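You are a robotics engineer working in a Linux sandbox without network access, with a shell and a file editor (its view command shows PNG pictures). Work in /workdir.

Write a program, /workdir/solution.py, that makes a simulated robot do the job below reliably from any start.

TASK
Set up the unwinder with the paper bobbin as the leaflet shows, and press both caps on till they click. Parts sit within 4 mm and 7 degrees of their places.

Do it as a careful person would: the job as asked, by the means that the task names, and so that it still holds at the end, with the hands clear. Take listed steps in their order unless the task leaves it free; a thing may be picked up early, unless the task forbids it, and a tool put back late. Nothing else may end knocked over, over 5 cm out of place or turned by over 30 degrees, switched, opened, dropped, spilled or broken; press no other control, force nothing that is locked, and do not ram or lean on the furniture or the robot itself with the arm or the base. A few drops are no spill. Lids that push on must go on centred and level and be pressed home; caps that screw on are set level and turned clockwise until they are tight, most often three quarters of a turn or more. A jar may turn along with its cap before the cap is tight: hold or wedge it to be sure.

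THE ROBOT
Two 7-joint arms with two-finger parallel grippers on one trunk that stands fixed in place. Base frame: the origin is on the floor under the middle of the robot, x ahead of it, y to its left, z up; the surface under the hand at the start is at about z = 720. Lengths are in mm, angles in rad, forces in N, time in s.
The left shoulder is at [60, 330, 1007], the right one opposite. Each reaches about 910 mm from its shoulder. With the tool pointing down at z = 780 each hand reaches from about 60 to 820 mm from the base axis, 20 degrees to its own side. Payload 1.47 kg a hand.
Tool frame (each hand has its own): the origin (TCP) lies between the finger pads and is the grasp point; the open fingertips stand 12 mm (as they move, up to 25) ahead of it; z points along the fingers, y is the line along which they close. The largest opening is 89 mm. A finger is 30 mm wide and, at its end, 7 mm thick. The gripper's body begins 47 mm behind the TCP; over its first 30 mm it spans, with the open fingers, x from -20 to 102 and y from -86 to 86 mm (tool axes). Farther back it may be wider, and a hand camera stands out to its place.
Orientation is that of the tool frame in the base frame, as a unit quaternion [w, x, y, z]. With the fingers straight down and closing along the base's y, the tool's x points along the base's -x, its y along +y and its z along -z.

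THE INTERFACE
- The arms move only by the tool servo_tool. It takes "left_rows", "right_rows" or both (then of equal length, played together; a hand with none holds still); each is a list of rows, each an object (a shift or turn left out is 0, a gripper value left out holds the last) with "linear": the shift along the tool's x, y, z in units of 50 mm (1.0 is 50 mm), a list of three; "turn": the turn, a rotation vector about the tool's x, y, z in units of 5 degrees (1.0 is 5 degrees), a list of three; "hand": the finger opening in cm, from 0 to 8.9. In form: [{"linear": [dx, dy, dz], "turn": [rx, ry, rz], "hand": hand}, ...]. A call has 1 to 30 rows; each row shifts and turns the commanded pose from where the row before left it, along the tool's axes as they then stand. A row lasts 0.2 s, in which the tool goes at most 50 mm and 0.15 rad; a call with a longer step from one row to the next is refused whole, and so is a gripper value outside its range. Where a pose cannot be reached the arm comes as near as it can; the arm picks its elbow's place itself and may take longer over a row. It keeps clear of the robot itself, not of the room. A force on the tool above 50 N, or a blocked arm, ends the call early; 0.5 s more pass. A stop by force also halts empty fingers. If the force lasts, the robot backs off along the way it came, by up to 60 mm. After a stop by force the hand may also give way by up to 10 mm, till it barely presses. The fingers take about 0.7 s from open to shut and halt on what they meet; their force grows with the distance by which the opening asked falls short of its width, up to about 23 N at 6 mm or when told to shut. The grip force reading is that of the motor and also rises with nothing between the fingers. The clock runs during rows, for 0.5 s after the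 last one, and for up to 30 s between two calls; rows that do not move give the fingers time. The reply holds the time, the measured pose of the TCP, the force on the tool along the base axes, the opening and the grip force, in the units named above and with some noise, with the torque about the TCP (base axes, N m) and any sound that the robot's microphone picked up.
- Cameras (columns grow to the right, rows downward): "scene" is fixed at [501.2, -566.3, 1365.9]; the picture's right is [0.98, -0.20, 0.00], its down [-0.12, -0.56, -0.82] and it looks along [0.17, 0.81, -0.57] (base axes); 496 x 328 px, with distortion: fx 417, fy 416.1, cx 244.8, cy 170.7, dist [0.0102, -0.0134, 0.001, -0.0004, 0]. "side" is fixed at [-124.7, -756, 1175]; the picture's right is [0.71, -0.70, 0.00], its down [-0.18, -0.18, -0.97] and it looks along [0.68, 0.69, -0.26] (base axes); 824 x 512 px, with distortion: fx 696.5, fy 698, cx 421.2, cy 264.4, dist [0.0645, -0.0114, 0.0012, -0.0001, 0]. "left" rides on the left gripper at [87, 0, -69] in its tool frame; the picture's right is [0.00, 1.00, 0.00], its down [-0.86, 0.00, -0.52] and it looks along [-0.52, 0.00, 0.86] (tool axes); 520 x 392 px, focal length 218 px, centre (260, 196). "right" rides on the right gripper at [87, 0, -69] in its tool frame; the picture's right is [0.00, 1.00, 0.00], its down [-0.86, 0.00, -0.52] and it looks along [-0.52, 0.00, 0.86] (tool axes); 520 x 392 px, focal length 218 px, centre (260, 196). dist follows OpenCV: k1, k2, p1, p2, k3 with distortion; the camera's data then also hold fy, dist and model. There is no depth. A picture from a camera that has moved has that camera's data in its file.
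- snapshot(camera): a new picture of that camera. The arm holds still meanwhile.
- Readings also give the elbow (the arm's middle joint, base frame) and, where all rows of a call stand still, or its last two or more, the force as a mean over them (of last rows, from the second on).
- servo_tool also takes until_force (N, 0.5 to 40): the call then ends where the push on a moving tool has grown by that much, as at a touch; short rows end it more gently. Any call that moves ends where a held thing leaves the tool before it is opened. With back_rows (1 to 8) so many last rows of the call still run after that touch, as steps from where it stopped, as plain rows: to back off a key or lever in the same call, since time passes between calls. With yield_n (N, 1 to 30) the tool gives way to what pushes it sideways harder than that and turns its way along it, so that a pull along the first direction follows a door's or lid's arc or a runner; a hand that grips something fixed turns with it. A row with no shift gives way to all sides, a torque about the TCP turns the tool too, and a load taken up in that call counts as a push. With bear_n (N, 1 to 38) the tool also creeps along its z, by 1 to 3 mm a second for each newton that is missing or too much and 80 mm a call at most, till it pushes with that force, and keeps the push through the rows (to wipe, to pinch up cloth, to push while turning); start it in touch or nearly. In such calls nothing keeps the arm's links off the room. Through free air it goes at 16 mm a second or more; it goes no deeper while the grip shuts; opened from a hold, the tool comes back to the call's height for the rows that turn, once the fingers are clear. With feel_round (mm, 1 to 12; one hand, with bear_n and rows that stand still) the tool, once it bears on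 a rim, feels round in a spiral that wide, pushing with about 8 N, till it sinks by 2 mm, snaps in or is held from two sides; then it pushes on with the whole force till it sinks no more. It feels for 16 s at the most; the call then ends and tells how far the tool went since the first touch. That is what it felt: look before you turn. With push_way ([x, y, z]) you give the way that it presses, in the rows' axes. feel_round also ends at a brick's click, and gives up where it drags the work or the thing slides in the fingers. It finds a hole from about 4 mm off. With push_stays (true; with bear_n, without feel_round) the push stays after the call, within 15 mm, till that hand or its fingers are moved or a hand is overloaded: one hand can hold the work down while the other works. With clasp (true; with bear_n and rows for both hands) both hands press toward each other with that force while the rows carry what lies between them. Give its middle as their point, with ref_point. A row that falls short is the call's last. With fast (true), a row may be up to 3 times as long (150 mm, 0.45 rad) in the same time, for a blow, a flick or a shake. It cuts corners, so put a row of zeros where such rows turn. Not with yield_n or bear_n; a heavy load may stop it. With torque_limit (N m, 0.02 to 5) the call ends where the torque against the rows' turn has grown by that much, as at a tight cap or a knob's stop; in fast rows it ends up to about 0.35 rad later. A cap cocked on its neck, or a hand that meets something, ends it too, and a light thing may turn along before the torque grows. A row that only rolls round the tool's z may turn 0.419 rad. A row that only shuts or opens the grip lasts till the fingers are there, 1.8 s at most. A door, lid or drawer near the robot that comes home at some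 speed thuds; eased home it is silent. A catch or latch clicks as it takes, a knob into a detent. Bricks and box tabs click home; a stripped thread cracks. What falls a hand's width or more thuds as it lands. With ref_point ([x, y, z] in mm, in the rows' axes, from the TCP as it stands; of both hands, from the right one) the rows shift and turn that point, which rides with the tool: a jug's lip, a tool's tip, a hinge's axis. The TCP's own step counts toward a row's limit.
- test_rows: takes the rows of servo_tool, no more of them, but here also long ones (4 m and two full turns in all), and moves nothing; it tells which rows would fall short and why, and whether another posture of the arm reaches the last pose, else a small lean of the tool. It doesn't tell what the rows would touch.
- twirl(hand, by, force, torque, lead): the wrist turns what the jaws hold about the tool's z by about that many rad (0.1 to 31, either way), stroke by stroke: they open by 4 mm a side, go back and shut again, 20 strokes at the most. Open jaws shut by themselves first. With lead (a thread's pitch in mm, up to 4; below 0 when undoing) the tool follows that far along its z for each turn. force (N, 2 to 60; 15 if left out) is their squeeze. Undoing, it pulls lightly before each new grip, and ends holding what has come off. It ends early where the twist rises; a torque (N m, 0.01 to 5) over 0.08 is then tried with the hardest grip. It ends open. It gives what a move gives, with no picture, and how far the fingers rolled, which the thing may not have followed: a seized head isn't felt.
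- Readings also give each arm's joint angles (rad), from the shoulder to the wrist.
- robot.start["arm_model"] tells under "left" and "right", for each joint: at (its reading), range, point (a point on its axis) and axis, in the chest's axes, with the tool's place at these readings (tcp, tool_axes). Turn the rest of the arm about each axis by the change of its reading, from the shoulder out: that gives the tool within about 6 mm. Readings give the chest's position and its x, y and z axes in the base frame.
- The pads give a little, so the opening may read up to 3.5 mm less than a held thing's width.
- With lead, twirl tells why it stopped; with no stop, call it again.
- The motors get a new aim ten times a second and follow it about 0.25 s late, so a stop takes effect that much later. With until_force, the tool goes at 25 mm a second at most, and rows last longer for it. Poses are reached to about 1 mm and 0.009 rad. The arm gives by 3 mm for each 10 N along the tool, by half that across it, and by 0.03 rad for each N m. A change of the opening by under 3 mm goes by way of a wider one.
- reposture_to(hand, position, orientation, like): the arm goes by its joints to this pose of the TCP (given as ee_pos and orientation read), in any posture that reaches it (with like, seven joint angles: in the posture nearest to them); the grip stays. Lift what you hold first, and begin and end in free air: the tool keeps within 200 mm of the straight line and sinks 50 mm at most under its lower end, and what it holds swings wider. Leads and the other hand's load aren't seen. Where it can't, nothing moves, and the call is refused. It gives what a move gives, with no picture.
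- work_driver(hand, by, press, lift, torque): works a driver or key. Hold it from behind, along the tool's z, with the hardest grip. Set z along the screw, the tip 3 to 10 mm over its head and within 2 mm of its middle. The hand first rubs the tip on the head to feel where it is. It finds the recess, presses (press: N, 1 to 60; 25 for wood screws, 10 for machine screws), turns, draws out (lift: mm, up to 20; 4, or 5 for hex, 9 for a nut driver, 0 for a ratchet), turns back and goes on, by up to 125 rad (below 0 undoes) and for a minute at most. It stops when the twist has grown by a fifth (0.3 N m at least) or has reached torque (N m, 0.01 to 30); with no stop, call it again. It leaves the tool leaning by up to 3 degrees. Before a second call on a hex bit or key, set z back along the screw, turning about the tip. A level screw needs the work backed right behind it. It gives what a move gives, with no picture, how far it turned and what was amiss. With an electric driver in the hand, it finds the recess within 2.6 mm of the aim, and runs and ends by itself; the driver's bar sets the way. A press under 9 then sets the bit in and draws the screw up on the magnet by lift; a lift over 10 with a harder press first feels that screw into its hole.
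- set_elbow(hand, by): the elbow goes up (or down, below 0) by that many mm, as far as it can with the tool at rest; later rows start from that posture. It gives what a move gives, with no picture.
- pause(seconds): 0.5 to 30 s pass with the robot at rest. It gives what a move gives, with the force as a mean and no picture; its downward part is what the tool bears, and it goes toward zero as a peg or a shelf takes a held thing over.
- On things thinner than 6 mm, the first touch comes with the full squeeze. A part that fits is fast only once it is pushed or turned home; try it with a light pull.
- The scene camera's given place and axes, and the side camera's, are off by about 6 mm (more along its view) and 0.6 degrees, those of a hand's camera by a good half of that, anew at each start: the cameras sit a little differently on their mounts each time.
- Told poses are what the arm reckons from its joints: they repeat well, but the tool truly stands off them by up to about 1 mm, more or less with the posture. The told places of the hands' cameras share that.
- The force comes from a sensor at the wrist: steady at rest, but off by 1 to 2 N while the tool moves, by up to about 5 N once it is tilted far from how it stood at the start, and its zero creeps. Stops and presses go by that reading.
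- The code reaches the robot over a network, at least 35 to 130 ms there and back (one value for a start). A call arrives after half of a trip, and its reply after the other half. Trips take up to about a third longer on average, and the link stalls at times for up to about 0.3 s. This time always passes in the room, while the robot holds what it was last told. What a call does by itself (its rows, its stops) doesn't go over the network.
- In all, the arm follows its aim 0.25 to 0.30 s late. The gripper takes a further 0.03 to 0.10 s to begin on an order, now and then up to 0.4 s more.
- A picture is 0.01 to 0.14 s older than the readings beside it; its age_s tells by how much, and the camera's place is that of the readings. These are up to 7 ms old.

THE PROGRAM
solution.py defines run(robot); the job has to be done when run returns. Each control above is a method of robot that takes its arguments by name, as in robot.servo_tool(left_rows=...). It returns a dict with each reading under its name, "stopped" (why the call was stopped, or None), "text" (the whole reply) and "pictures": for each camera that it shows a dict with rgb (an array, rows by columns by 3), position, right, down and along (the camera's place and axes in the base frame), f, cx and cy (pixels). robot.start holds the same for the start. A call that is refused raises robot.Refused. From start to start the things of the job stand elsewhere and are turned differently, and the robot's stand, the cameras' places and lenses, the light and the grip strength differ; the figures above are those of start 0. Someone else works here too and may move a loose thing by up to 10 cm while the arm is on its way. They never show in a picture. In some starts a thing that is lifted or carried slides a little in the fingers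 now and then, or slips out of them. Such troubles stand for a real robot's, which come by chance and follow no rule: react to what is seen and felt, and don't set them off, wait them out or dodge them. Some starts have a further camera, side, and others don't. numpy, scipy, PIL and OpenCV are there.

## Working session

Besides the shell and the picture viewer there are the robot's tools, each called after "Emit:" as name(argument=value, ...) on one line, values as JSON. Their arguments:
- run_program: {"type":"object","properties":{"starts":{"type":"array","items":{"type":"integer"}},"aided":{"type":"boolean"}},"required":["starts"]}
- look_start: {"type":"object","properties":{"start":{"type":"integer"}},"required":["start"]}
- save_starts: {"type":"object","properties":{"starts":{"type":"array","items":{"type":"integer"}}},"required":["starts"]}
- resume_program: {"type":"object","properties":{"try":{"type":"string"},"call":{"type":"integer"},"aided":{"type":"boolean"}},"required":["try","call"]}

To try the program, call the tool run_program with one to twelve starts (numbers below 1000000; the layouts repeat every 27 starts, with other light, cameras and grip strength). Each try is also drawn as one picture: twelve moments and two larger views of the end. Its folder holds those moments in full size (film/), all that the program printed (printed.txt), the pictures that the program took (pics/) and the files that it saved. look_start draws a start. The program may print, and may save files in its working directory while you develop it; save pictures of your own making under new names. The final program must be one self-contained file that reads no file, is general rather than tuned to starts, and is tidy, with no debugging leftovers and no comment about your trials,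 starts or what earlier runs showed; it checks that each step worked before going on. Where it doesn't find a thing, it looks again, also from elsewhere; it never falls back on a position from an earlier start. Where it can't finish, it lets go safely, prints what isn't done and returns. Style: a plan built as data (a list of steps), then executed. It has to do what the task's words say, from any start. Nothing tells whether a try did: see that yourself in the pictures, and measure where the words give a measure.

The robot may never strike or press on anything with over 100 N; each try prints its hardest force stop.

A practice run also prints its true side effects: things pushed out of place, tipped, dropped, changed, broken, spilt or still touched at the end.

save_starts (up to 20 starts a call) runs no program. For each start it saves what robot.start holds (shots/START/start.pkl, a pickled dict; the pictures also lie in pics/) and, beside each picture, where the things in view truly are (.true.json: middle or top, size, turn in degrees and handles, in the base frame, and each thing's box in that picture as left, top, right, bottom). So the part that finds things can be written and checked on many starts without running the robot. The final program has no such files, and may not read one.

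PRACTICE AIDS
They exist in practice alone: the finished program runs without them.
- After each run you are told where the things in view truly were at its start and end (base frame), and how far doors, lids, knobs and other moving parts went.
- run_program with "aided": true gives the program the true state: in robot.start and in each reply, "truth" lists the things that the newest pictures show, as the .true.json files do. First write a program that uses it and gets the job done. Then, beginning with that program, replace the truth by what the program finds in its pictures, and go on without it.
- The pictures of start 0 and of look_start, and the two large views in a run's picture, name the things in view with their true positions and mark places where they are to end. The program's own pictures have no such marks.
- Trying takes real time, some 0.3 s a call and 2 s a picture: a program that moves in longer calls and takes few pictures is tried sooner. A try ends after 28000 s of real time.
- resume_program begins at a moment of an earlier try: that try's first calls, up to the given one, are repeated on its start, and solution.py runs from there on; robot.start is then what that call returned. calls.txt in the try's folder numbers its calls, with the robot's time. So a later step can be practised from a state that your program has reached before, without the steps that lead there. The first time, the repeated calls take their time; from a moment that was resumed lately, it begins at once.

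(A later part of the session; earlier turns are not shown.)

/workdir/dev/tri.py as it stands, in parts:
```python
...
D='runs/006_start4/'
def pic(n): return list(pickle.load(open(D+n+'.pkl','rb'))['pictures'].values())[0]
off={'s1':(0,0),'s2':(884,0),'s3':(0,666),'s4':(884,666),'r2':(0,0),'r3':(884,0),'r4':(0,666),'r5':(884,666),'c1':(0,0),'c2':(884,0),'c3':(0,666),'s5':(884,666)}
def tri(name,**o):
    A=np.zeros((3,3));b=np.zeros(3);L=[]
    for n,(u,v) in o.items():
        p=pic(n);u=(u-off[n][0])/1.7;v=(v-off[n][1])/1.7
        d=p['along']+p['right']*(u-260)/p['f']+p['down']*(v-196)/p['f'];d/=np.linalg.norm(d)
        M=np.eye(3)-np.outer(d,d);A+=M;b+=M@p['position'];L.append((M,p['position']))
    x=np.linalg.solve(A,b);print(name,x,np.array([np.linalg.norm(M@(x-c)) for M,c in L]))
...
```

Emit:
run_program(starts=[1,5,9])

```text
start 1: the program ran to its end; ended at 78 s after 59 calls; force stops 0; side effects: none; picture: runs/007_start1/film.png
truly, at the start (base frame, mm): brake disc middle [709.0, 361.0, 752.0], turned -172.0 degrees; side flange middle [798.0, 409.0, 787.0], turned -172.0 degrees; wooden hub middle [637.0, -138.0, 746.0], turned -111.0 degrees; paper bobbin middle [767.0, -128.0, 777.0], turned -111.0 degrees; side flange middle [808.0, 340.0, 787.0], turned -172.0 degrees; guide roller middle [654.0, 354.0, 740.0], turned -172.0 degrees; axle cap middle [702.0, -212.0, 742.0], turned 88.0 degrees; pin cap middle [637.0, -219.0, 738.0], turned -40.0 degrees; bobbin cradle middle [716.0, -164.0, 730.0], turned -83.0 degrees
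truly, at the end (base frame, mm): brake disc middle [709.0, 361.0, 752.0], turned -172.0 degrees; side flange middle [798.0, 409.0, 787.0], turned -172.0 degrees; wooden hub middle [637.0, -138.0, 746.0], turned -111.0 degrees; paper bobbin middle [767.0, -128.0, 777.0], turned -111.0 degrees; side flange middle [808.0, 340.0, 787.0], turned -172.0 degrees; guide roller middle [654.0, 354.0, 740.0], turned -172.0 degrees; axle cap middle [702.0, -212.0, 742.0], turned 88.0 degrees; pin cap middle [637.0, -219.0, 738.0], turned -40.0 degrees; orange packet middle [655.0, -450.0, 728.0], turned -6.0 degrees; bobbin cradle middle [716.0, -164.0, 730.0], turned -83.0 degrees; purple packet middle [785.0, -470.0, 728.0], turned -83.0 degrees; brown mailer left inner wall middle [645.0, -578.0, 721.0], turned to 0.0 degrees (shut 90.0, open 0.0); brown mailer left wall top middle [645.0, -608.0, 721.0], turned to 0.0 degrees (shut 90.0, open 0.0); brown mailer left outer wall middle [645.0, -639.0, 721.0], turned to -0.0 degrees (shut 90.0, open 0.0); brown mailer left front ear middle [566.0, -647.0, 721.0], turned to -0.0 degrees (shut 90.0, open 0.0); brown mailer left back ear middle [723.0, -648.0, 721.0], turned to 0.0 degrees (shut 90.0, open 0.0)
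truly, parts that move: brown mailer left inner wall turns from 90 (shut) to 0 (open) degrees: 0 at the start, 0 to 0 on the way, 0 at the end; brown mailer left wall top turns from 90 (shut) to 0 (open) degrees: 0 at the start, 0 to 0 on the way, 0 at the end; brown mailer left outer wall turns from 90 (shut) to 0 (open) degrees: -0 at the start, -0 to -0 on the way, -0 at the end; brown mailer left front ear turns from 90 (shut) to 0 (open) degrees: -0 at the start, -0 to -0 on the way, -0 at the end; brown mailer left back ear turns from 90 (shut) to 0 (open) degrees: 0 at the start, 0 to 0 on the way, 0 at the end
repost [450, -350, 1050] [-0.06 -0.58 -0.    2.44  0.03  0.93 -0.07] 0.0 [449.9, -350.3, 1049.7] [-0.063, -0.574, 0.0, 2.442, 0.031, 0.929, -0.079] 3.7 None
repost [560, 200, 1050] [ 0.3  -0.22 -0.    2.24 -0.26  0.62  0.47] 0.0 [559.8, 200.4, 1049.5] [0.319, -0.225, -0.023, 2.244, -0.276, 0.614, 0.483] 7.7 None
[674.27197938 177.02703806 750.        ]
L1 [-0.5 -0.8  0.5] 88.8
L2 [-0.8  0.1 -0.6] 88.8
L3 [ 0.2 -0.5  0.2] 88.8
L4 [-0.4 -0.1  0.8] 88.8
L5 [ 0.2  1.  -0.4] 88.8
L6 [ 0.5 -0.5 -0.4] 88.8
L7 [-0.3  0.7 -0.5] 88.8
L8 [-0.3 -0.9  0.1] 88.8
Lw70 [0.  0.7 0.6] 70.0
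50.0
30.0
10.0
0.0
88.8
left at [ 499.1  399.4 1049. ] err [-0.9 -0.6 -1. ] 0.45 F [-0.3, 0.5, 0.1] j [-2.149, 0.93, 2.215, 2.407, -0.965, 0.958, 0.524]
right at [ 551.1  -51.3 1049.6] err [ 1.1 -1.3 -0.4] 0.29 F [0.8, 0.3, 1.1] j [0.106, -0.075, 0.426, 2.089, -0.127, 0.593, 0.276]
R1 [-0.3  1.  -0.2] 88.8
R2 [-0.   0.1  0.3] 88.8
R3 [ 0.2 -0.2  0.2] 88.8
R4 [-0.7  0.2 -0.5] 88.8
R5 [ 0.7 -0.1 -0.5] 88.8
R6 [-0.4 -7.  -2.4] 88.8
R7 [-0.5  1.3  0.5] 88.8
Rw70 [0.4 0.3 1. ] 70.0
50.0
30.0
10.0
0.0
88.8

start 5: the program ran to its end; ended at 72 s after 59 calls; force stops 0; side effects: none; picture: runs/007_start5/film.png
truly, at the start (base frame, mm): brake disc middle [655.0, 281.0, 752.0], turned 168.0 degrees; side flange middle [756.0, 295.0, 787.0], turned 168.0 degrees; wooden hub middle [684.0, -163.0, 746.0], turned -131.0 degrees; paper bobbin middle [810.0, -197.0, 777.0], turned -131.0 degrees; side flange middle [741.0, 227.0, 787.0], turned 168.0 degrees; guide roller middle [602.0, 293.0, 740.0], turned 168.0 degrees; axle cap middle [720.0, -255.0, 742.0], turned 69.0 degrees; pin cap middle [657.0, -239.0, 738.0], turned -60.0 degrees; flange rack middle [699.0, 272.0, 739.0], turned -102.0 degrees
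truly, at the end (base frame, mm): brake disc middle [655.0, 281.0, 752.0], turned 168.0 degrees; side flange middle [756.0, 295.0, 787.0], turned 168.0 degrees; wooden hub middle [684.0, -163.0, 746.0], turned -131.0 degrees; paper bobbin middle [810.0, -197.0, 777.0], turned -131.0 degrees; side flange middle [741.0, 227.0, 787.0], turned 168.0 degrees; guide roller middle [602.0, 293.0, 740.0], turned 168.0 degrees; axle cap middle [720.0, -255.0, 742.0], turned 69.0 degrees; pin cap middle [657.0, -239.0, 738.0], turned -60.0 degrees; bobbin cradle middle [750.0, -214.0, 730.0], turned -103.0 degrees; orange packet middle [655.0, -550.0, 728.0], turned -6.0 degrees; purple packet middle [785.0, -570.0, 728.0], turned -83.0 degrees; flange rack middle [699.0, 272.0, 739.0], turned -102.0 degrees; brown mailer left inner wall middle [645.0, -678.0, 721.0], turned to 0.0 degrees (shut 90.0, open 0.0); brown mailer left wall top middle [645.0, -708.0, 721.0], turned to 0.0 degrees (shut 90.0, open 0.0)
truly, parts that move: brown mailer left inner wall turns from 90 (shut) to 0 (open) degrees: 0 at the start, 0 to 0 on the way, 0 at the end; brown mailer left wall top turns from 90 (shut) to 0 (open) degrees: 0 at the start, 0 to 0 on the way, 0 at the end
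repost [450, -350, 1050] [-0.06 -0.58 -0.    2.44  0.03  0.93 -0.07] 0.0 [449.9, -350.5, 1049.8] [-0.056, -0.572, -0.007, 2.438, 0.023, 0.93, -0.075] 3.5 None
repost [560, 200, 1050] [ 0.3  -0.22 -0.    2.24 -0.26  0.62  0.47] 0.0 [560.1, 200.4, 1050.1] [0.281, -0.222, 0.012, 2.236, -0.255, 0.623, 0.464] 7.8 None
[680.36115047  81.76891638 750.        ]
L1 [-0.3 -0.5 -0. ] 88.7
L2 [-0.5 -0.1  0.6] 88.7
L3 [ 0.3 -0.1 -0.6] 88.7
L4 [ 0.1 -0.7  0.3] 88.7
L5 [0.  0.3 0.3] 88.7
L6 [-0.  -0.2  0.3] 88.7
L7 [ 0.2  0.7 -0.3] 88.7
L8 [-0.2 -0.1  0. ] 88.7
Lw70 [ 0.5  0.  -0.4] 69.9
49.9
29.9
9.9
0.0
88.7
left at [ 499.5  399.2 1050.5] err [-0.5 -0.8  0.5] 0.41 F [-0.5, 0.1, -0.1] j [-0.552, -0.515, 0.328, 2.459, 0.438, 0.674, -0.492]
right at [ 552.2  -50.1 1050.5] err [ 2.2 -0.1  0.5] 0.42 F [0.1, 0.1, -0.9] j [0.117, -0.073, 0.417, 2.089, -0.131, 0.586, 0.286]
R1 [-0.4 -0.8 -0.4] 88.7
R2 [-0.2 -0.5  0.1] 88.7
R3 [ 0.   0.3 -0.2] 88.7
R4 [-0.2 -0.4  0. ] 88.7
R5 [-18.2  -1.9 -12.5] 88.7
R6 [-19.5 -50.1 -29.5] 88.7
R7 [-0.1 -0.5 -0.1] 88.7
Rw70 [-1.2  0.2  1.3] 69.9
49.9
29.9
9.9
0.0
88.7

start 9: the program ran to its end; ended at 75 s after 59 calls; force stops 0; side effects: none; picture: runs/007_start9/film.png
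truly, at the start (base frame, mm): brake disc middle [659.0, 229.0, 752.0], turned -156.0 degrees; side flange middle [732.0, 299.0, 787.0], turned -156.0 degrees; wooden hub middle [610.0, -226.0, 746.0], turned -120.0 degrees; paper bobbin middle [740.0, -235.0, 777.0], turned -120.0 degrees; side flange middle [760.0, 235.0, 787.0], turned -156.0 degrees; guide roller middle [608.0, 207.0, 740.0], turned -156.0 degrees; axle cap middle [662.0, -308.0, 742.0], turned 79.0 degrees; pin cap middle [598.0, -305.0, 738.0], turned -49.0 degrees; flange rack middle [700.0, 247.0, 739.0], turned -66.0 degrees; brown mailer left front ear middle [566.0, -747.0, 721.0], turned to -0.0 degrees (shut 90.0, open 0.0)
truly, at the end (base frame, mm): brake disc middle [659.0, 229.0, 752.0], turned -156.0 degrees; side flange middle [732.0, 299.0, 787.0], turned -156.0 degrees; wooden hub middle [610.0, -226.0, 746.0], turned -120.0 degrees; paper bobbin middle [740.0, -235.0, 777.0], turned -120.0 degrees; side flange middle [760.0, 235.0, 787.0], turned -156.0 degrees; guide roller middle [608.0, 207.0, 740.0], turned -156.0 degrees; axle cap middle [662.0, -308.0, 742.0], turned 79.0 degrees; pin cap middle [598.0, -305.0, 738.0], turned -49.0 degrees; bobbin cradle middle [684.0, -263.0, 730.0], turned -92.0 degrees; orange packet middle [655.0, -550.0, 728.0], turned -6.0 degrees; purple packet middle [785.0, -570.0, 728.0], turned -83.0 degrees; flange rack middle [700.0, 247.0, 739.0], turned -66.0 degrees; brown mailer left inner wall middle [645.0, -678.0, 721.0], turned to 0.0 degrees (shut 90.0, open 0.0); brown mailer left wall top middle [645.0, -708.0, 721.0], turned to 0.0 degrees (shut 90.0, open 0.0)
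truly, parts that move: brown mailer left front ear turns from 90 (shut) to 0 (open) degrees: -0 at the start, -0 to -0 on the way, -0 at the end; brown mailer left inner wall turns from 90 (shut) to 0 (open) degrees: 0 at the start, 0 to 0 on the way, 0 at the end; brown mailer left wall top turns from 90 (shut) to 0 (open) degrees: 0 at the start, 0 to 0 on the way, 0 at the end
repost [450, -350, 1050] [-0.06 -0.58 -0.    2.44  0.03  0.93 -0.07] 0.0 [449.8, -349.6, 1049.8] [-0.051, -0.574, -0.01, 2.44, 0.021, 0.93, -0.068] 3.5 None
repost [560, 200, 1050] [ 0.3  -0.22 -0.    2.24 -0.26  0.62  0.47] 0.0 [560.0, 200.0, 1050.2] [0.262, -0.223, 0.031, 2.239, -0.255, 0.62, 0.466] 7.9 None
[681.0871521   88.06476717 750.        ]
L1 [-0.3 -0.4 -0.4] 88.8
L2 [-0.1  0.   1. ] 88.8
L3 [ 0.3 -0.1 -0.7] 88.8
L4 [-0.   0.3 -0.1] 88.8
L5 [ 0.2 -0.4  0. ] 88.8
L6 [-0.4  0.1 -0.2] 88.8
L7 [ 0.2  0.5 -0.1] 88.8
L8 [ 0.4 -0.4  0.5] 88.8
Lw70 [-0.4  0.7  0. ] 70.1
49.9
30.1
9.9
0.0
88.8
left at [ 500.   399.7 1049.5] err [ 0.  -0.3 -0.5] 0.41 F [0.6, 0.6, -0.1] j [-0.487, -0.499, 0.269, 2.457, 0.393, 0.668, -0.459]
right at [ 549.9  -50.4 1049.9] err [-0.1 -0.4 -0.1] 0.12 F [0.4, 0.4, 0.2] j [0.124, -0.079, 0.408, 2.093, -0.124, 0.59, 0.276]
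R1 [-0.8 -0.3 -0.8] 88.8
R2 [0.4 1.5 0.3] 88.8
R3 [-0.3 -0.5  0. ] 88.8
R4 [-0.1  0.   0.3] 88.8
R5 [-19.   -2.3 -13.4] 88.8
R6 [-19.3 -50.9 -30.5] 88.8
R7 [-0.9 -0.4  0.9] 88.8
Rw70 [ 1.1 -0.5 -1.4] 70.1
49.9
30.1
9.9
0.0
88.8
```

```bash
cd /workdir; cat > dev/v0.py <<'EOF'
import numpy as np, cv2, pickle, math
from scipy.spatial import ConvexHull
from scipy.spatial.transform import Rotation as Rot
def rv(v): return Rot.from_rotvec(v).as_matrix()
def Rz(d): return Rot.from_euler('z',d,degrees=True).as_matrix()
class Solid:
    def __init__(s,pts,crease=False):
        s.pts=np.asarray(pts,float); h=ConvexHull(s.pts); eq=h.equations
        s.planes=np.unique(eq.round(5),axis=0)
        e=np.array([(*np.delete(t,k),i,j) for i,t in enumerate(h.simplices) for k,j in enumerate(h.neighbors[i]) if i<j and eq[i,:3]@eq[j,:3]<1-1e-7])
        s.a,s.b,s.f1,s.f2=e[:,0],e[:,1],eq[e[:,2]],eq[e[:,3]]
        s.sharp=crease&((s.f1[:,:3]*s.f2[:,:3]).sum(1)<0.5)
    def outline(s,eye):
        u=s.f1[:,:3]@eye+s.f1[:,3]>0; v=s.f2[:,:3]@eye+s.f2[:,3]>0
        return np.flatnonzero((u!=v)|(s.sharp&u&v))
    def hides(s,eye,P,grow=0.):
        d=P-eye; num=-(s.planes[:,:3]@eye+s.planes[:,3]-grow); den=d@s.planes[:,:3].T
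        with np.errstate(divide='ignore',invalid='ignore'): t=num/den
        t0=np.where(den<0,t,-np.inf).max(1); t1=np.where(den>0,t,np.inf).min(1)
        return (t0<t1)&(t0<1)&(t1>0)
def ring(x,z,y0,y1,r,c0=0.,c1=0.,n=48):
    a=(np.arange(n)+.5)*2*np.pi/n; k=1+(np.pi/n)**2/3
    prof=([(y0,r-c0),(y0+c0,r)] if c0 else [(y0,r)])+([(y1-c1,r),(y1,r-c1)] if c1 else [(y1,r)])
    return np.concatenate([np.c_[x+q*k*np.cos(a),np.full(n,y),z+q*k*np.sin(a)] for y,q in prof])
def prism(poly,y0,y1): return np.array([(x,y,z) for y in (y0,y1) for x,z in poly],float)
def box(x0,x1,y0,y1,z0,z1): return prism([(x0,z0),(x1,z0),(x1,z1),(x0,z1)],y0,y1)
class View:
    def __init__(s,pic):
        s.rgb=pic['rgb']; s.f=pic['f']; s.c=np.array([pic['cx'],pic['cy']])-.5
        R=np.array([pic['right'],pic['down'],pic['along']]).T; U,_,V=np.linalg.svd(R); s.R0=U@V; s.p0=np.array(pic['position'],float)
        s.set(np.zeros(6))
        im=cv2.GaussianBlur(s.rgb.astype(np.float32),(0,0),0.6)
        s.feat=im@np.array([[.3,.3,.3],[1,-1,0],[.5,.5,-1]],np.float32).T
    def set(s,cal): s.p=s.p0+s.R0@cal[:3]; s.R=s.R0@rv(np.radians(cal[3:]))
    def px(s,P):
        X=(P-s.p)@s.R; return X[...,:2]/np.maximum(X[...,2:],1)*s.f+s.c
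    def ray(s,uv): return s.R@np.r_[(np.asarray(uv)-s.c)/s.f,1]
    def edges(s,uv,n,reach):
        d=np.arange(-reach-1,reach+1.01,0.25); t=np.c_[-n[:,1],n[:,0]]
        prof=0
        for k in (-1,0,1):
            m=(uv[:,None]+k*t[:,None]+d[None,:,None]*n[:,None]).astype(np.float32)
            prof=prof+cv2.remap(s.feat,m[...,0],m[...,1],cv2.INTER_CUBIC,borderMode=cv2.BORDER_REPLICATE)/3
        g=np.linalg.norm(prof[:,4:]-prof[:,:-4],axis=2); d=d[2:-2]
        pk=np.zeros_like(g,bool); pk[:,1:-1]=(g[:,1:-1]>=g[:,:-2])&(g[:,1:-1]>g[:,2:])
        sc=np.where(pk,np.sqrt(g)*np.exp(-.5*(d/reach)**2),0); i=np.clip(sc.argmax(1),1,len(d)-2); r=np.arange(len(i))
        a,b,c=g[r,i-1],g[r,i],g[r,i+1]
        off=d[i]+.25*np.clip(.5*(a-c)/np.minimum(a-2*b+c,-1e-6),-1,1)
        return off,np.where(sc.max(1)>0,b,0)
GRIP=np.zeros((392,520),np.uint8)
for poly in ([(165,226),(182,226),(192,268),(170,335),(350,335),(335,268),(343,226),(365,226),(405,292),(445,305),(520,360),(520,392),(0,392),(0,360),(80,305),(120,292)],): cv2.fillPoly(GRIP,[np.array(poly)],1)
GRIP=cv2.dilate(GRIP,np.ones((21,21),np.uint8))
def samples(view,solids,R,t,use,step=3.,mask=GRIP,others=()):
    eye=R.T@(view.p-t); out=[]
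    for k in use:
        s=solids[k]; e=s.outline(eye); A,B=s.pts[s.a[e]],s.pts[s.b[e]]
        a,b=view.px(A@R.T+t),view.px(B@R.T+t); L=np.minimum(np.linalg.norm(b-a,axis=1),600); cum=np.cumsum(L)
        at=np.arange(step/2,cum[-1],step); i=np.searchsorted(cum,at); f=1-(cum[i]-at)/L[i]
        P=A[i]+f[:,None]*(B-A)[i]; uv=view.px(P@R.T+t); n=((b-a)/np.maximum(L,1e-9)[:,None])[i][:,::-1]*[1,-1]
        n*=np.sign(((uv-view.px(R@s.pts.mean(0)+t))*n).sum(1))[:,None]
        ok=(uv>4).all(1)&(uv<[515,387]).all(1)
        j=np.clip(uv.round().astype(int),0,[519,391]); 
        if mask is not None: ok&=mask[j[:,1],j[:,0]]==0
        for m,o in enumerate(solids):
            if m!=k: ok&=~o.hides(eye,P,0.8)
        for o,Ro,to in others: ok&=~o.hides(Ro.T@(view.p-to),(P@R.T+t-to)@Ro,1.5)
        out.append(np.c_[P,n,np.full(len(i),k),s.a[e][i],s.b[e][i],f][ok])
    return np.concatenate(out)
def load(f): return list(pickle.load(open(f,'rb'))['pictures'].values())[0]
def draw(view,uv,off=None,n=None,w=None,sc=3,im=None):
    if im is None: im=cv2.resize(view.rgb,None,fx=sc,fy=sc,interpolation=cv2.INTER_CUBIC)
    for i,p in enumerate(uv):
        col=(255,0,255) if w is None or w[i]>.3 else (255,255,0)
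        cv2.circle(im,tuple((((p+.5)*sc-.5)*16).astype(int)),16,col,-1,cv2.LINE_AA,4)
    return im
EOF
cat > dev/fitstand.py <<'EOF'
import sys; sys.path.insert(0,'dev')
from v0 import *
from PIL import Image
np.set_printoptions(precision=2,suppress=True,linewidth=160)
D=dict(az=110,cr=13,cl=24,ar=6,al=73,sr=4.5,sl=83,px=-90,pz=65,pcr=7,pc=9,pr=4,pl=71,psr=2.5,psl=81,pt=10,bx0=-112,bx1=60,by0=-20,by1=58,bt=8,
  x0=-104,x1=50,z2=120,x2=22,x3=10,z3=132,x4=-14,z4=130,x5=-104,z5=76)
def pts(d):
    g=type('o',(),d)
    return [ring(0,g.az,0,g.cl,g.cr,.7),ring(0,g.az,-g.al,0,g.ar,.5),ring(0,g.az,-g.sl,-g.al,g.sr,.8),
      ring(g.px,g.pz,-g.pc,g.cl,g.pcr,.5),ring(g.px,g.pz,-g.pl,-g.pc,g.pr,.5),ring(g.px,g.pz,-g.psl,-g.pl,g.psr,.5),
      box(g.bx0,g.bx1,g.by0,g.by1,0,g.bt),prism([(g.x0,g.bt),(g.x1,g.bt),(g.x2,g.z2),(g.x3,g.z3),(g.x4,g.z4),(g.x5,g.z5)],g.cl,g.cl+g.pt)]
runs={'007_start1':None,'007_start5':None,'007_start9':None}
views={r:{h:[View(load(f'runs/{r}/{h}{i}.pkl')) for i in range(h=='R',9 if h=='L' else 8)] for h in 'LR'} for r in runs}
def coarse(v,solids):
    im=v.rgb.astype(float); m=((im[...,2]>1.45*im[...,0])&(im[...,2]>1.2*im[...,1])&(im[...,2]>30)).astype(np.float32); m[:90]=0
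    n,lab,st,ce=cv2.connectedComponentsWithStats(m.astype(np.uint8)); i=1+np.argmax(st[1:,4]); d=v.ray(ce[i]); S=v.p+d*(750-v.p[2])/d[2]
    W=(m-.4)*(GRIP==0)
    def sc(q):
        M=np.zeros(m.shape,np.uint8)
        for s in solids[6:]: cv2.fillConvexPoly(M,cv2.convexHull((v.px(s.pts@Rz(q[2]).T+[q[0],q[1],720])*16).astype(np.int32)),1,8,4)
        return W[M>0].sum()
    best=None
    for yaw in (-30,0,30):
        q=np.array([S[0]+20,S[1]-20,yaw]); b=sc(q)
        for st in (8,4,2,1):
            go=True
            while go:
                go=False
                for dq in np.r_[np.eye(3),-np.eye(3)]*st:
                    x=sc(q+dq)
                    if x>b: b,q,go=x,q+dq,True
        if best is None or b>best[0]: best=(b,q)
    return best[1]
keys=list(D); solids=[Solid(p) for p in pts(D)]
X={}
for r in runs:
    q=coarse(views[r]['L'][0],solids); print(r,q)
    for h in 'LR': X[r,h]=np.r_[q[0],q[1],720,q[2],np.zeros(6)]
D0=dict(D)
for it,(reach,free) in enumerate([(8,0),(8,0),(6,0),(6,1),(5,1),(4,1),(4,1),(3,1),(3,1),(2,1),(2,1),(2,1),(2,1)]):
    P0=pts(D); solids=[Solid(p) for p in P0]
    dP=[[ (b-a)/.01 for a,b in zip(P0,pts({**D,k:D[k]+.01}))] for k in keys]
    N=len(keys)+10*len(X); H=np.zeros((N,N)); g=np.zeros(N); stat=[]; dbg=[]
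    for n,((r,h),x) in enumerate(X.items()):
        for vi,v in enumerate(views[r][h]):
            def proj(x,P): v.set(x[4:]); return v.px(P@Rz(x[3]).T+x[:3])
            v.set(x[4:]); S=samples(v,solids,Rz(x[3]),x[:3],range(8)); P,nn=S[:,:3],S[:,3:5]; uv=proj(x,P)
            off,mag=v.edges(uv,nn,reach); w=np.clip(mag/8,0,1)**2/(1+(off/(reach/4))**2)**2
            J=np.zeros((len(P),N))
            for k in range(10): e=np.zeros(10); e[k]=.01; J[:,len(keys)+10*n+k]=((proj(x+e,P)-uv)*nn).sum(1)/.01
            for k in range(len(keys)):
                d=np.zeros_like(P)
                for si in range(8):
                    m=S[:,5]==si; a,b,f=S[m,6].astype(int),S[m,7].astype(int),S[m,8:9]; d[m]=dP[k][si][a]*(1-f)+dP[k][si][b]*f
                J[:,k]=((proj(x,P+.01*d)-uv)*nn).sum(1)/.01*free
            H+=J.T@(w[:,None]*J); g+=J.T@(w*off); stat.append(np.median(np.abs(off))); dbg.append((v,uv,1/(1+(off/.5)**2)**2))
        i=len(keys)+10*n; pr=np.array([0,0,1/1**2,0,*[1/3**2]*3,*[1/.35**2]*3])*4
        H[i:i+10,i:i+10]+=np.diag(pr); g[i:i+10]-=pr*(x-np.r_[0,0,720,np.zeros(7)])
    H[:len(keys),:len(keys)]+=np.eye(len(keys))*.5
    s=np.linalg.solve(H,g)
    for k,key in enumerate(keys): D[key]+=s[k]
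    for n,key in enumerate(X): X[key]=X[key]+s[len(keys)+10*n:][:10]
    print(it,np.mean(stat).round(3))
print({k:round(float(v),2) for k,v in D.items()}); print(np.array(stat))
for k in X: print(k,X[k])
pickle.dump((D,X),open('dev/stand.pkl','wb'))
ims=[]
for v,uv,w in [dbg[i] for i in (0,3,6,8,12,20)]:
    im=draw(v,uv,w=w); c=np.clip(((uv.min(0)+uv.max(0))/2*3).astype(int),[330,330],[1560-330,1176-330]); ims.append(im[c[1]-330:c[1]+330,c[0]-330:c[0]+330])
Image.fromarray(np.vstack([np.hstack(ims[:3]),np.hstack(ims[3:])])).save('m1.png')
EOF
time python3 dev/fitstand.py
```

```text
007_start1 [704.31 152.11   0.  ]
007_start5 [703.4   53.89  -2.  ]
007_start9 [702.12  59.19   0.  ]
0 2.258
1 1.84
2 1.425
3 1.294
4 0.912
5 0.695
6 0.639
7 0.543
8 0.528
9 0.484
10 0.474
11 0.466
12 0.46
{'az': 105.67, 'cr': 12.34, 'cl': 23.72, 'ar': 5.11, 'al': 74.12, 'sr': 3.38, 'sl': 84.59, 'px': -92.22, 'pz': 62.96, 'pcr': 6.94, 'pc': 9.16, 'pr': 3.58, 'pl': 72.17, 'psr': 2.53, 'psl': 82.07, 'pt': 9.89, 'bx0': -115.92, 'bx1': 59.22, 'by0': -21.08, 'by1': 58.57, 'bt': 6.45, 'x0': -110.18, 'x1': 48.95, 'z2': 120.63, 'x2': 22.62, 'x3': 12.1, 'z3': 129.33, 'x4': -22.25, 'z4': 129.18, 'x5': -109.01, 'z5': 79.44}
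[0.2  0.37 0.27 0.37 0.44 0.26 0.27 0.32 0.3  0.7  1.16 0.91 1.03 0.56 0.61 0.89 0.29 0.31 0.23 0.25 0.5  0.26 0.35 0.29 0.34 0.79 0.79 0.84 0.79 0.73 0.77
 0.95 0.23 0.28 0.36 0.19 0.31 0.27 0.33 0.4  0.37 0.32 0.21 0.29 0.35 0.31 0.42 0.32]
('007_start1', 'L') [704.74 154.76 719.79  -0.16  -3.39   0.01  -0.02  -0.03   0.09  -0.07]
('007_start1', 'R') [709.83 153.96 719.97   0.14   3.39  -3.55   3.36  -0.07   0.12   0.04]
('007_start5', 'L') [706.26  55.25 720.5   -0.08   2.27  -1.28   1.7   -0.09  -0.22  -0.06]
('007_start5', 'R') [703.77  55.3  719.89  -1.02  -2.86   1.44  -3.44  -0.3   -0.17  -0.  ]
('007_start9', 'L') [704.79  56.1  720.78  -0.02  -0.79   1.57  -3.     0.26   0.14  -0.2 ]
('007_start9', 'R') [704.91  57.25 719.81  -0.35   2.4   -0.52  -0.22  -0.12   0.24  -0.08]
real	0m10.125s
user	0m17.252s
sys	0m0.347s
```

View /workdir/m1.png

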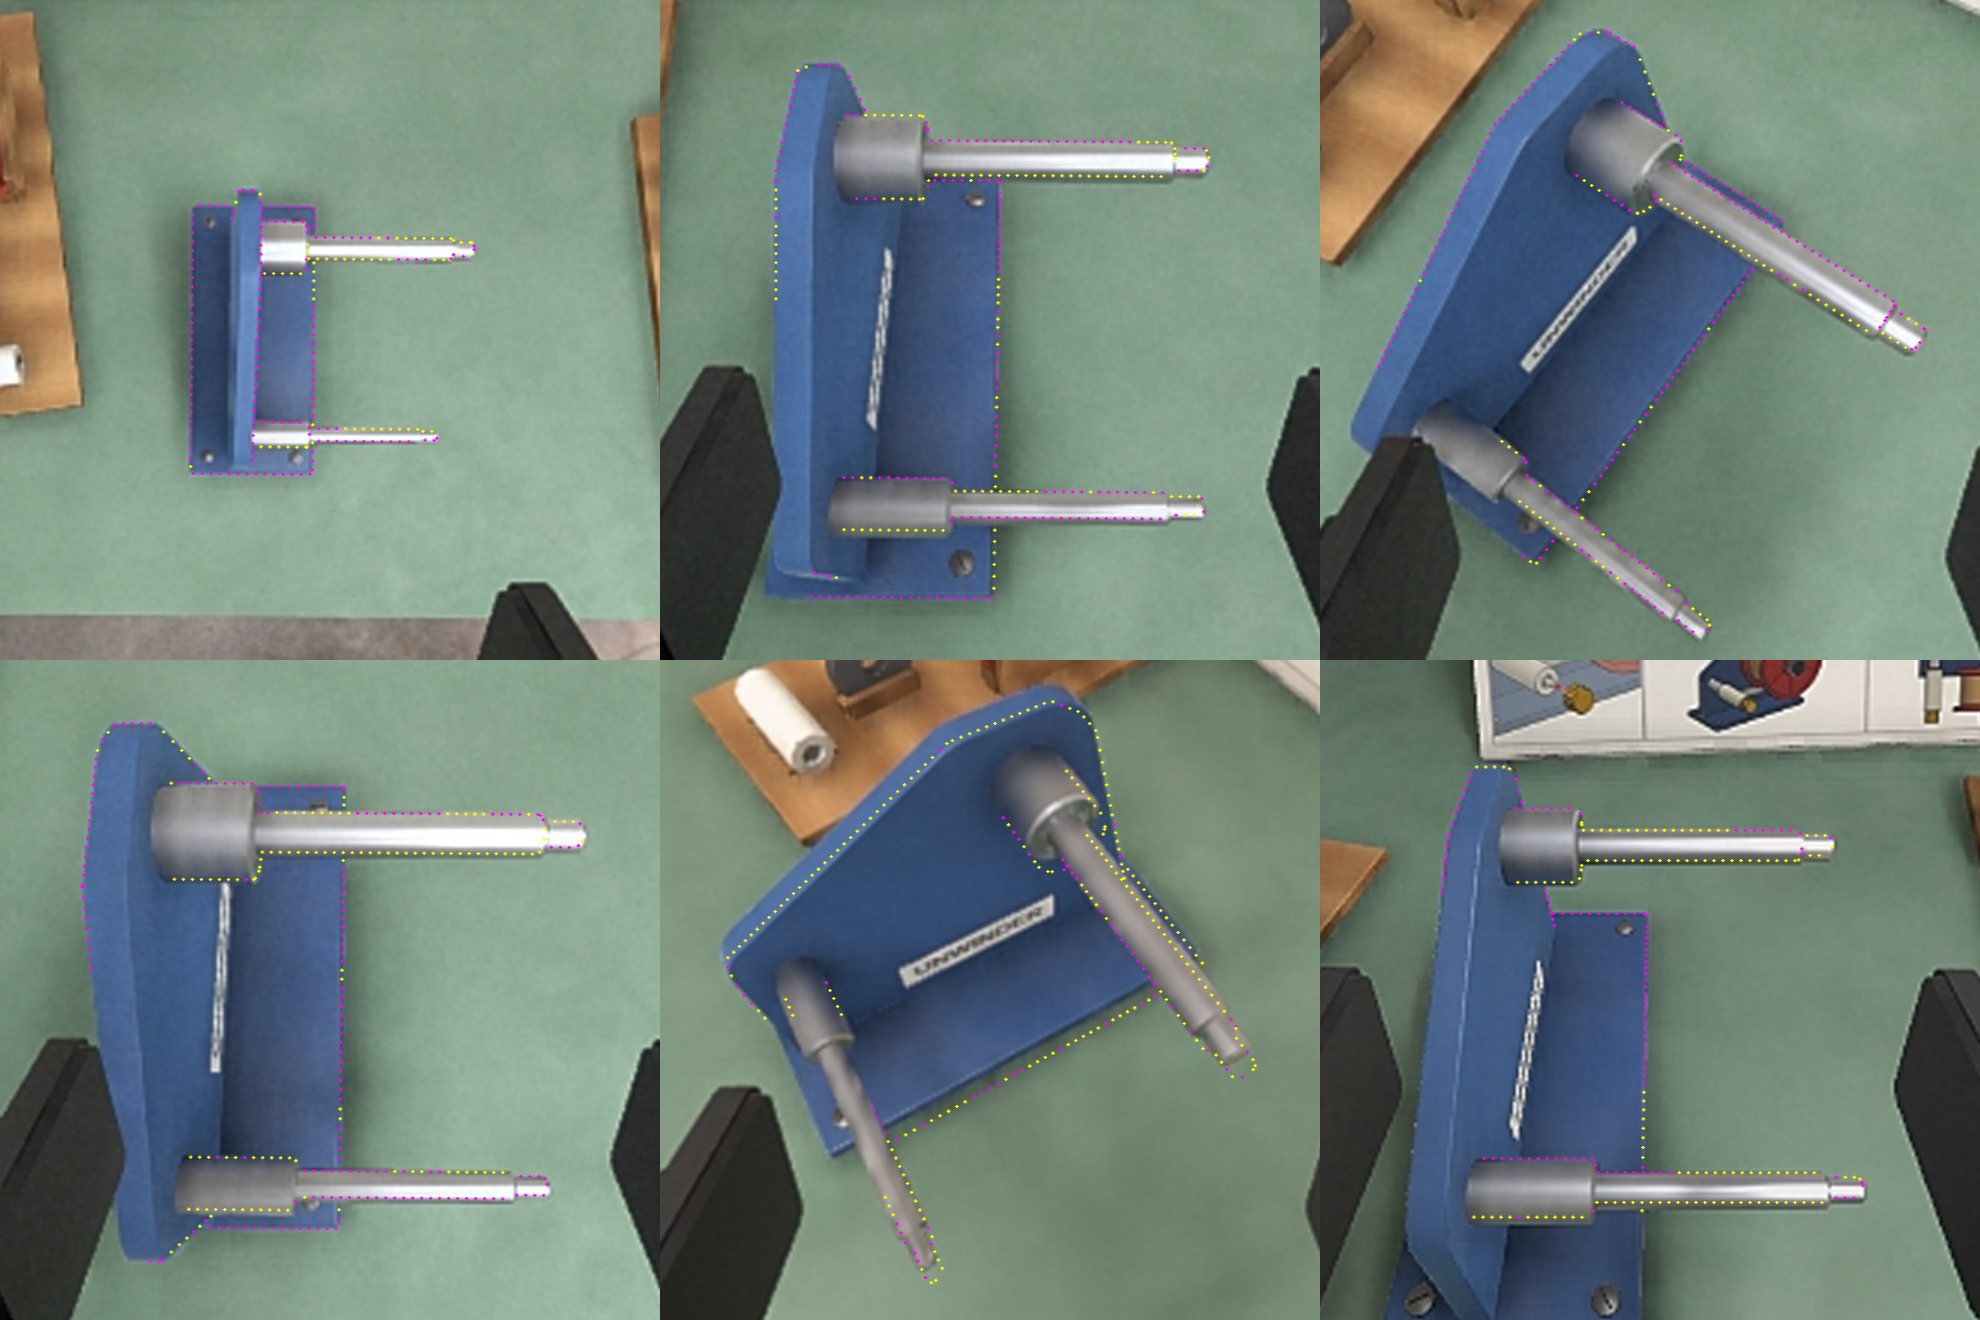

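```bash
cd /workdir; python3 - <<'EOF'
s=open('dev/v0.py').read()
s=s.replace("def edges(s,uv,n,reach):","def edges(s,uv,n,reach,luma=1.,cls=None):")
s=s.replace("cv2.remap(s.feat,","cv2.remap(s.feat if cls is None else cls,")
s=s.replace("g=np.linalg.norm(prof[:,4:]-prof[:,:-4],axis=2); d=d[2:-2]","""g=prof[:,4:]-prof[:,:-4]; d=d[2:-2]
        if cls is None: g[...,0]*=np.reshape(luma,(-1,1)); g=np.linalg.norm(g,axis=2)
        else: g=np.maximum(-g,0)*50""")
s=s.replace("        s.feat=im@","        s.blue=np.clip((np.log((im[...,2]+8)/(im[...,1]+8))+.0)/.3,0,1).astype(np.float32)\n        s.feat=im@")
open('dev/v0.py','w').write(s)
s=open('dev/fitstand.py').read()
s=s.replace("[(8,0),(8,0),(6,0),(6,1),(5,1),(4,1),(4,1),(3,1),(3,1),(2,1),(2,1),(2,1),(2,1)]","[(16,0),(16,0),(12,0),(12,0),(8,0),(6,1),(6,1),(5,1),(4,1),(4,1),(3,1),(3,1),(3,1),(2,1),(2,1),(2,1),(2,1),(2,1),(2,1)]")
s=s.replace("range(8)); P,nn","range(8) if reach<6 else (6,7)); P,nn")
s=s.replace("v.edges(uv,nn,reach);","v.edges(uv,nn,reach,np.where(S[:,5]<6,.08,.5),v.blue if reach>=6 else None);")
s=s.replace("print(it,np.mean(stat).round(3))","print(np.mean(stat).round(3),end=' ')")
s=s.replace("az=110","az=106").replace("px=-90,pz=65","px=-92,pz=63").replace("bx0=-112","bx0=-116").replace("x0=-104","x0=-110").replace("x4=-14","x4=-22").replace("x5=-104,z5=76","x5=-109,z5=79")
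open('dev/fitstand.py','w').write(s)
EOF
time python3 dev/fitstand.py
```

```text
007_start1 [705.31 152.11   0.  ]
007_start5 [704.4   53.89  -1.  ]
007_start9 [702.12  59.19   0.  ]
2.046 0.525 0.467 0.45 0.449 0.434 0.232 0.49 0.239 0.221 0.217 0.218 0.216 0.216 0.215 0.215 0.218 0.216 0.216 {'az': 105.48, 'cr': 12.81, 'cl': 23.87, 'ar': 5.87, 'al': 73.85, 'sr': 4.27, 'sl': 84.57, 'px': -92.24, 'pz': 62.4, 'pcr': 7.79, 'pc': 9.29, 'pr': 4.23, 'pl': 71.84, 'psr': 2.68, 'psl': 82.16, 'pt': 9.65, 'bx0': -115.02, 'bx1': 59.37, 'by0': -21.05, 'by1': 58.34, 'bt': 7.54, 'x0': -111.28, 'x1': 50.18, 'z2': 120.02, 'x2': 23.5, 'x3': 14.17, 'z3': 129.53, 'x4': -21.96, 'z4': 129.82, 'x5': -108.42, 'z5': 80.36}
[0.16 0.22 0.2  0.35 0.35 0.21 0.17 0.19 0.22 0.18 0.25 0.19 0.24 0.24 0.13 0.17 0.19 0.2  0.17 0.19 0.17 0.17 0.17 0.17 0.17 0.21 0.2  0.19 0.3  0.21 0.19
 0.15 0.23 0.22 0.24 0.23 0.37 0.23 0.24 0.23 0.26 0.22 0.19 0.24 0.25 0.23 0.25 0.19]
('007_start1', 'L') [704.29 154.64 719.59  -0.16  -3.53  -0.06   0.23  -0.     0.14  -0.04]
('007_start1', 'R') [704.59 157.72 720.65   0.32  -0.4    0.26   3.88  -0.05   0.05  -0.13]
('007_start5', 'L') [705.6   55.19 720.8   -0.08   2.15  -1.29   1.43  -0.04  -0.2   -0.08]
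('007_start5', 'R') [704.48  55.29 720.69   0.25  -1.93   1.85  -6.72  -0.28  -0.23  -0.03]
('007_start9', 'L') [704.17  55.86 720.44   0.01  -0.73   1.65  -2.72   0.27   0.17  -0.17]
('007_start9', 'R') [704.38  57.17 719.75  -0.23   2.33  -1.02  -0.13  -0.18   0.27  -0.12]
real	0m13.463s
user	0m22.066s
sys	0m0.325s
```

View /workdir/m1.png

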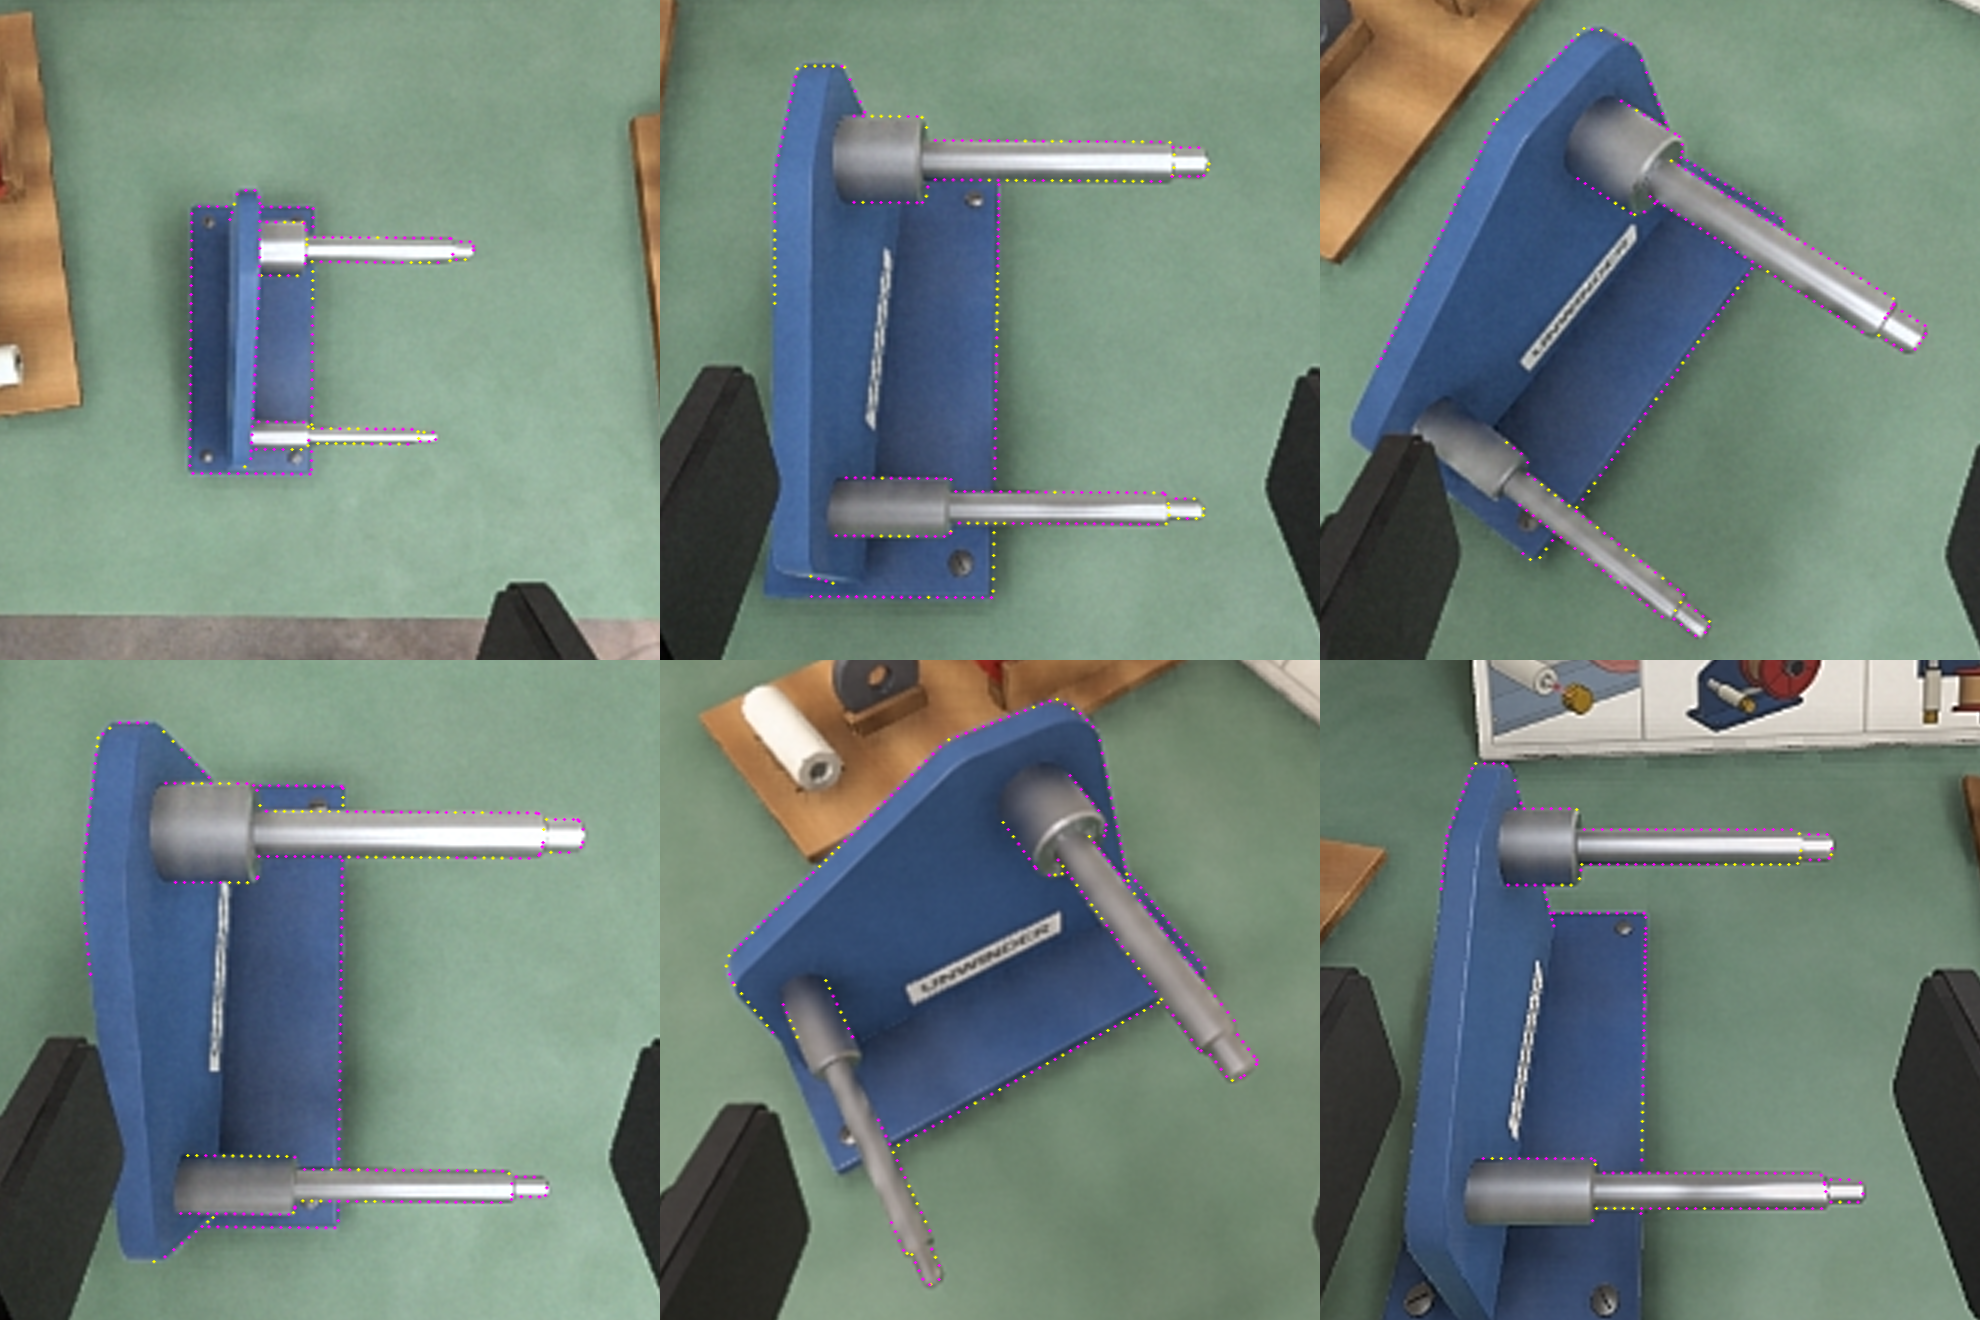

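```bash
cd /workdir; python3 - <<'EOF'
import sys; sys.path.insert(0,'dev')
from v0 import *
from PIL import Image
def g(f): return (255*(load(f)['rgb']/255.)**.6).astype(np.uint8)
a=cv2.resize(g('runs/007_start1/Lw89.pkl')[190:],None,fx=3.6,fy=3.6,interpolation=cv2.INTER_CUBIC)
b=np.hstack([cv2.resize(g(f'runs/007_start1/Lw{w}.pkl')[190:,130:390],None,fx=2.4,fy=2.4,interpolation=cv2.INTER_CUBIC) for w in (50,30,10)])
Image.fromarray(np.vstack([a,b])).save('m1.png')
EOF
```

```text
(no output)
```

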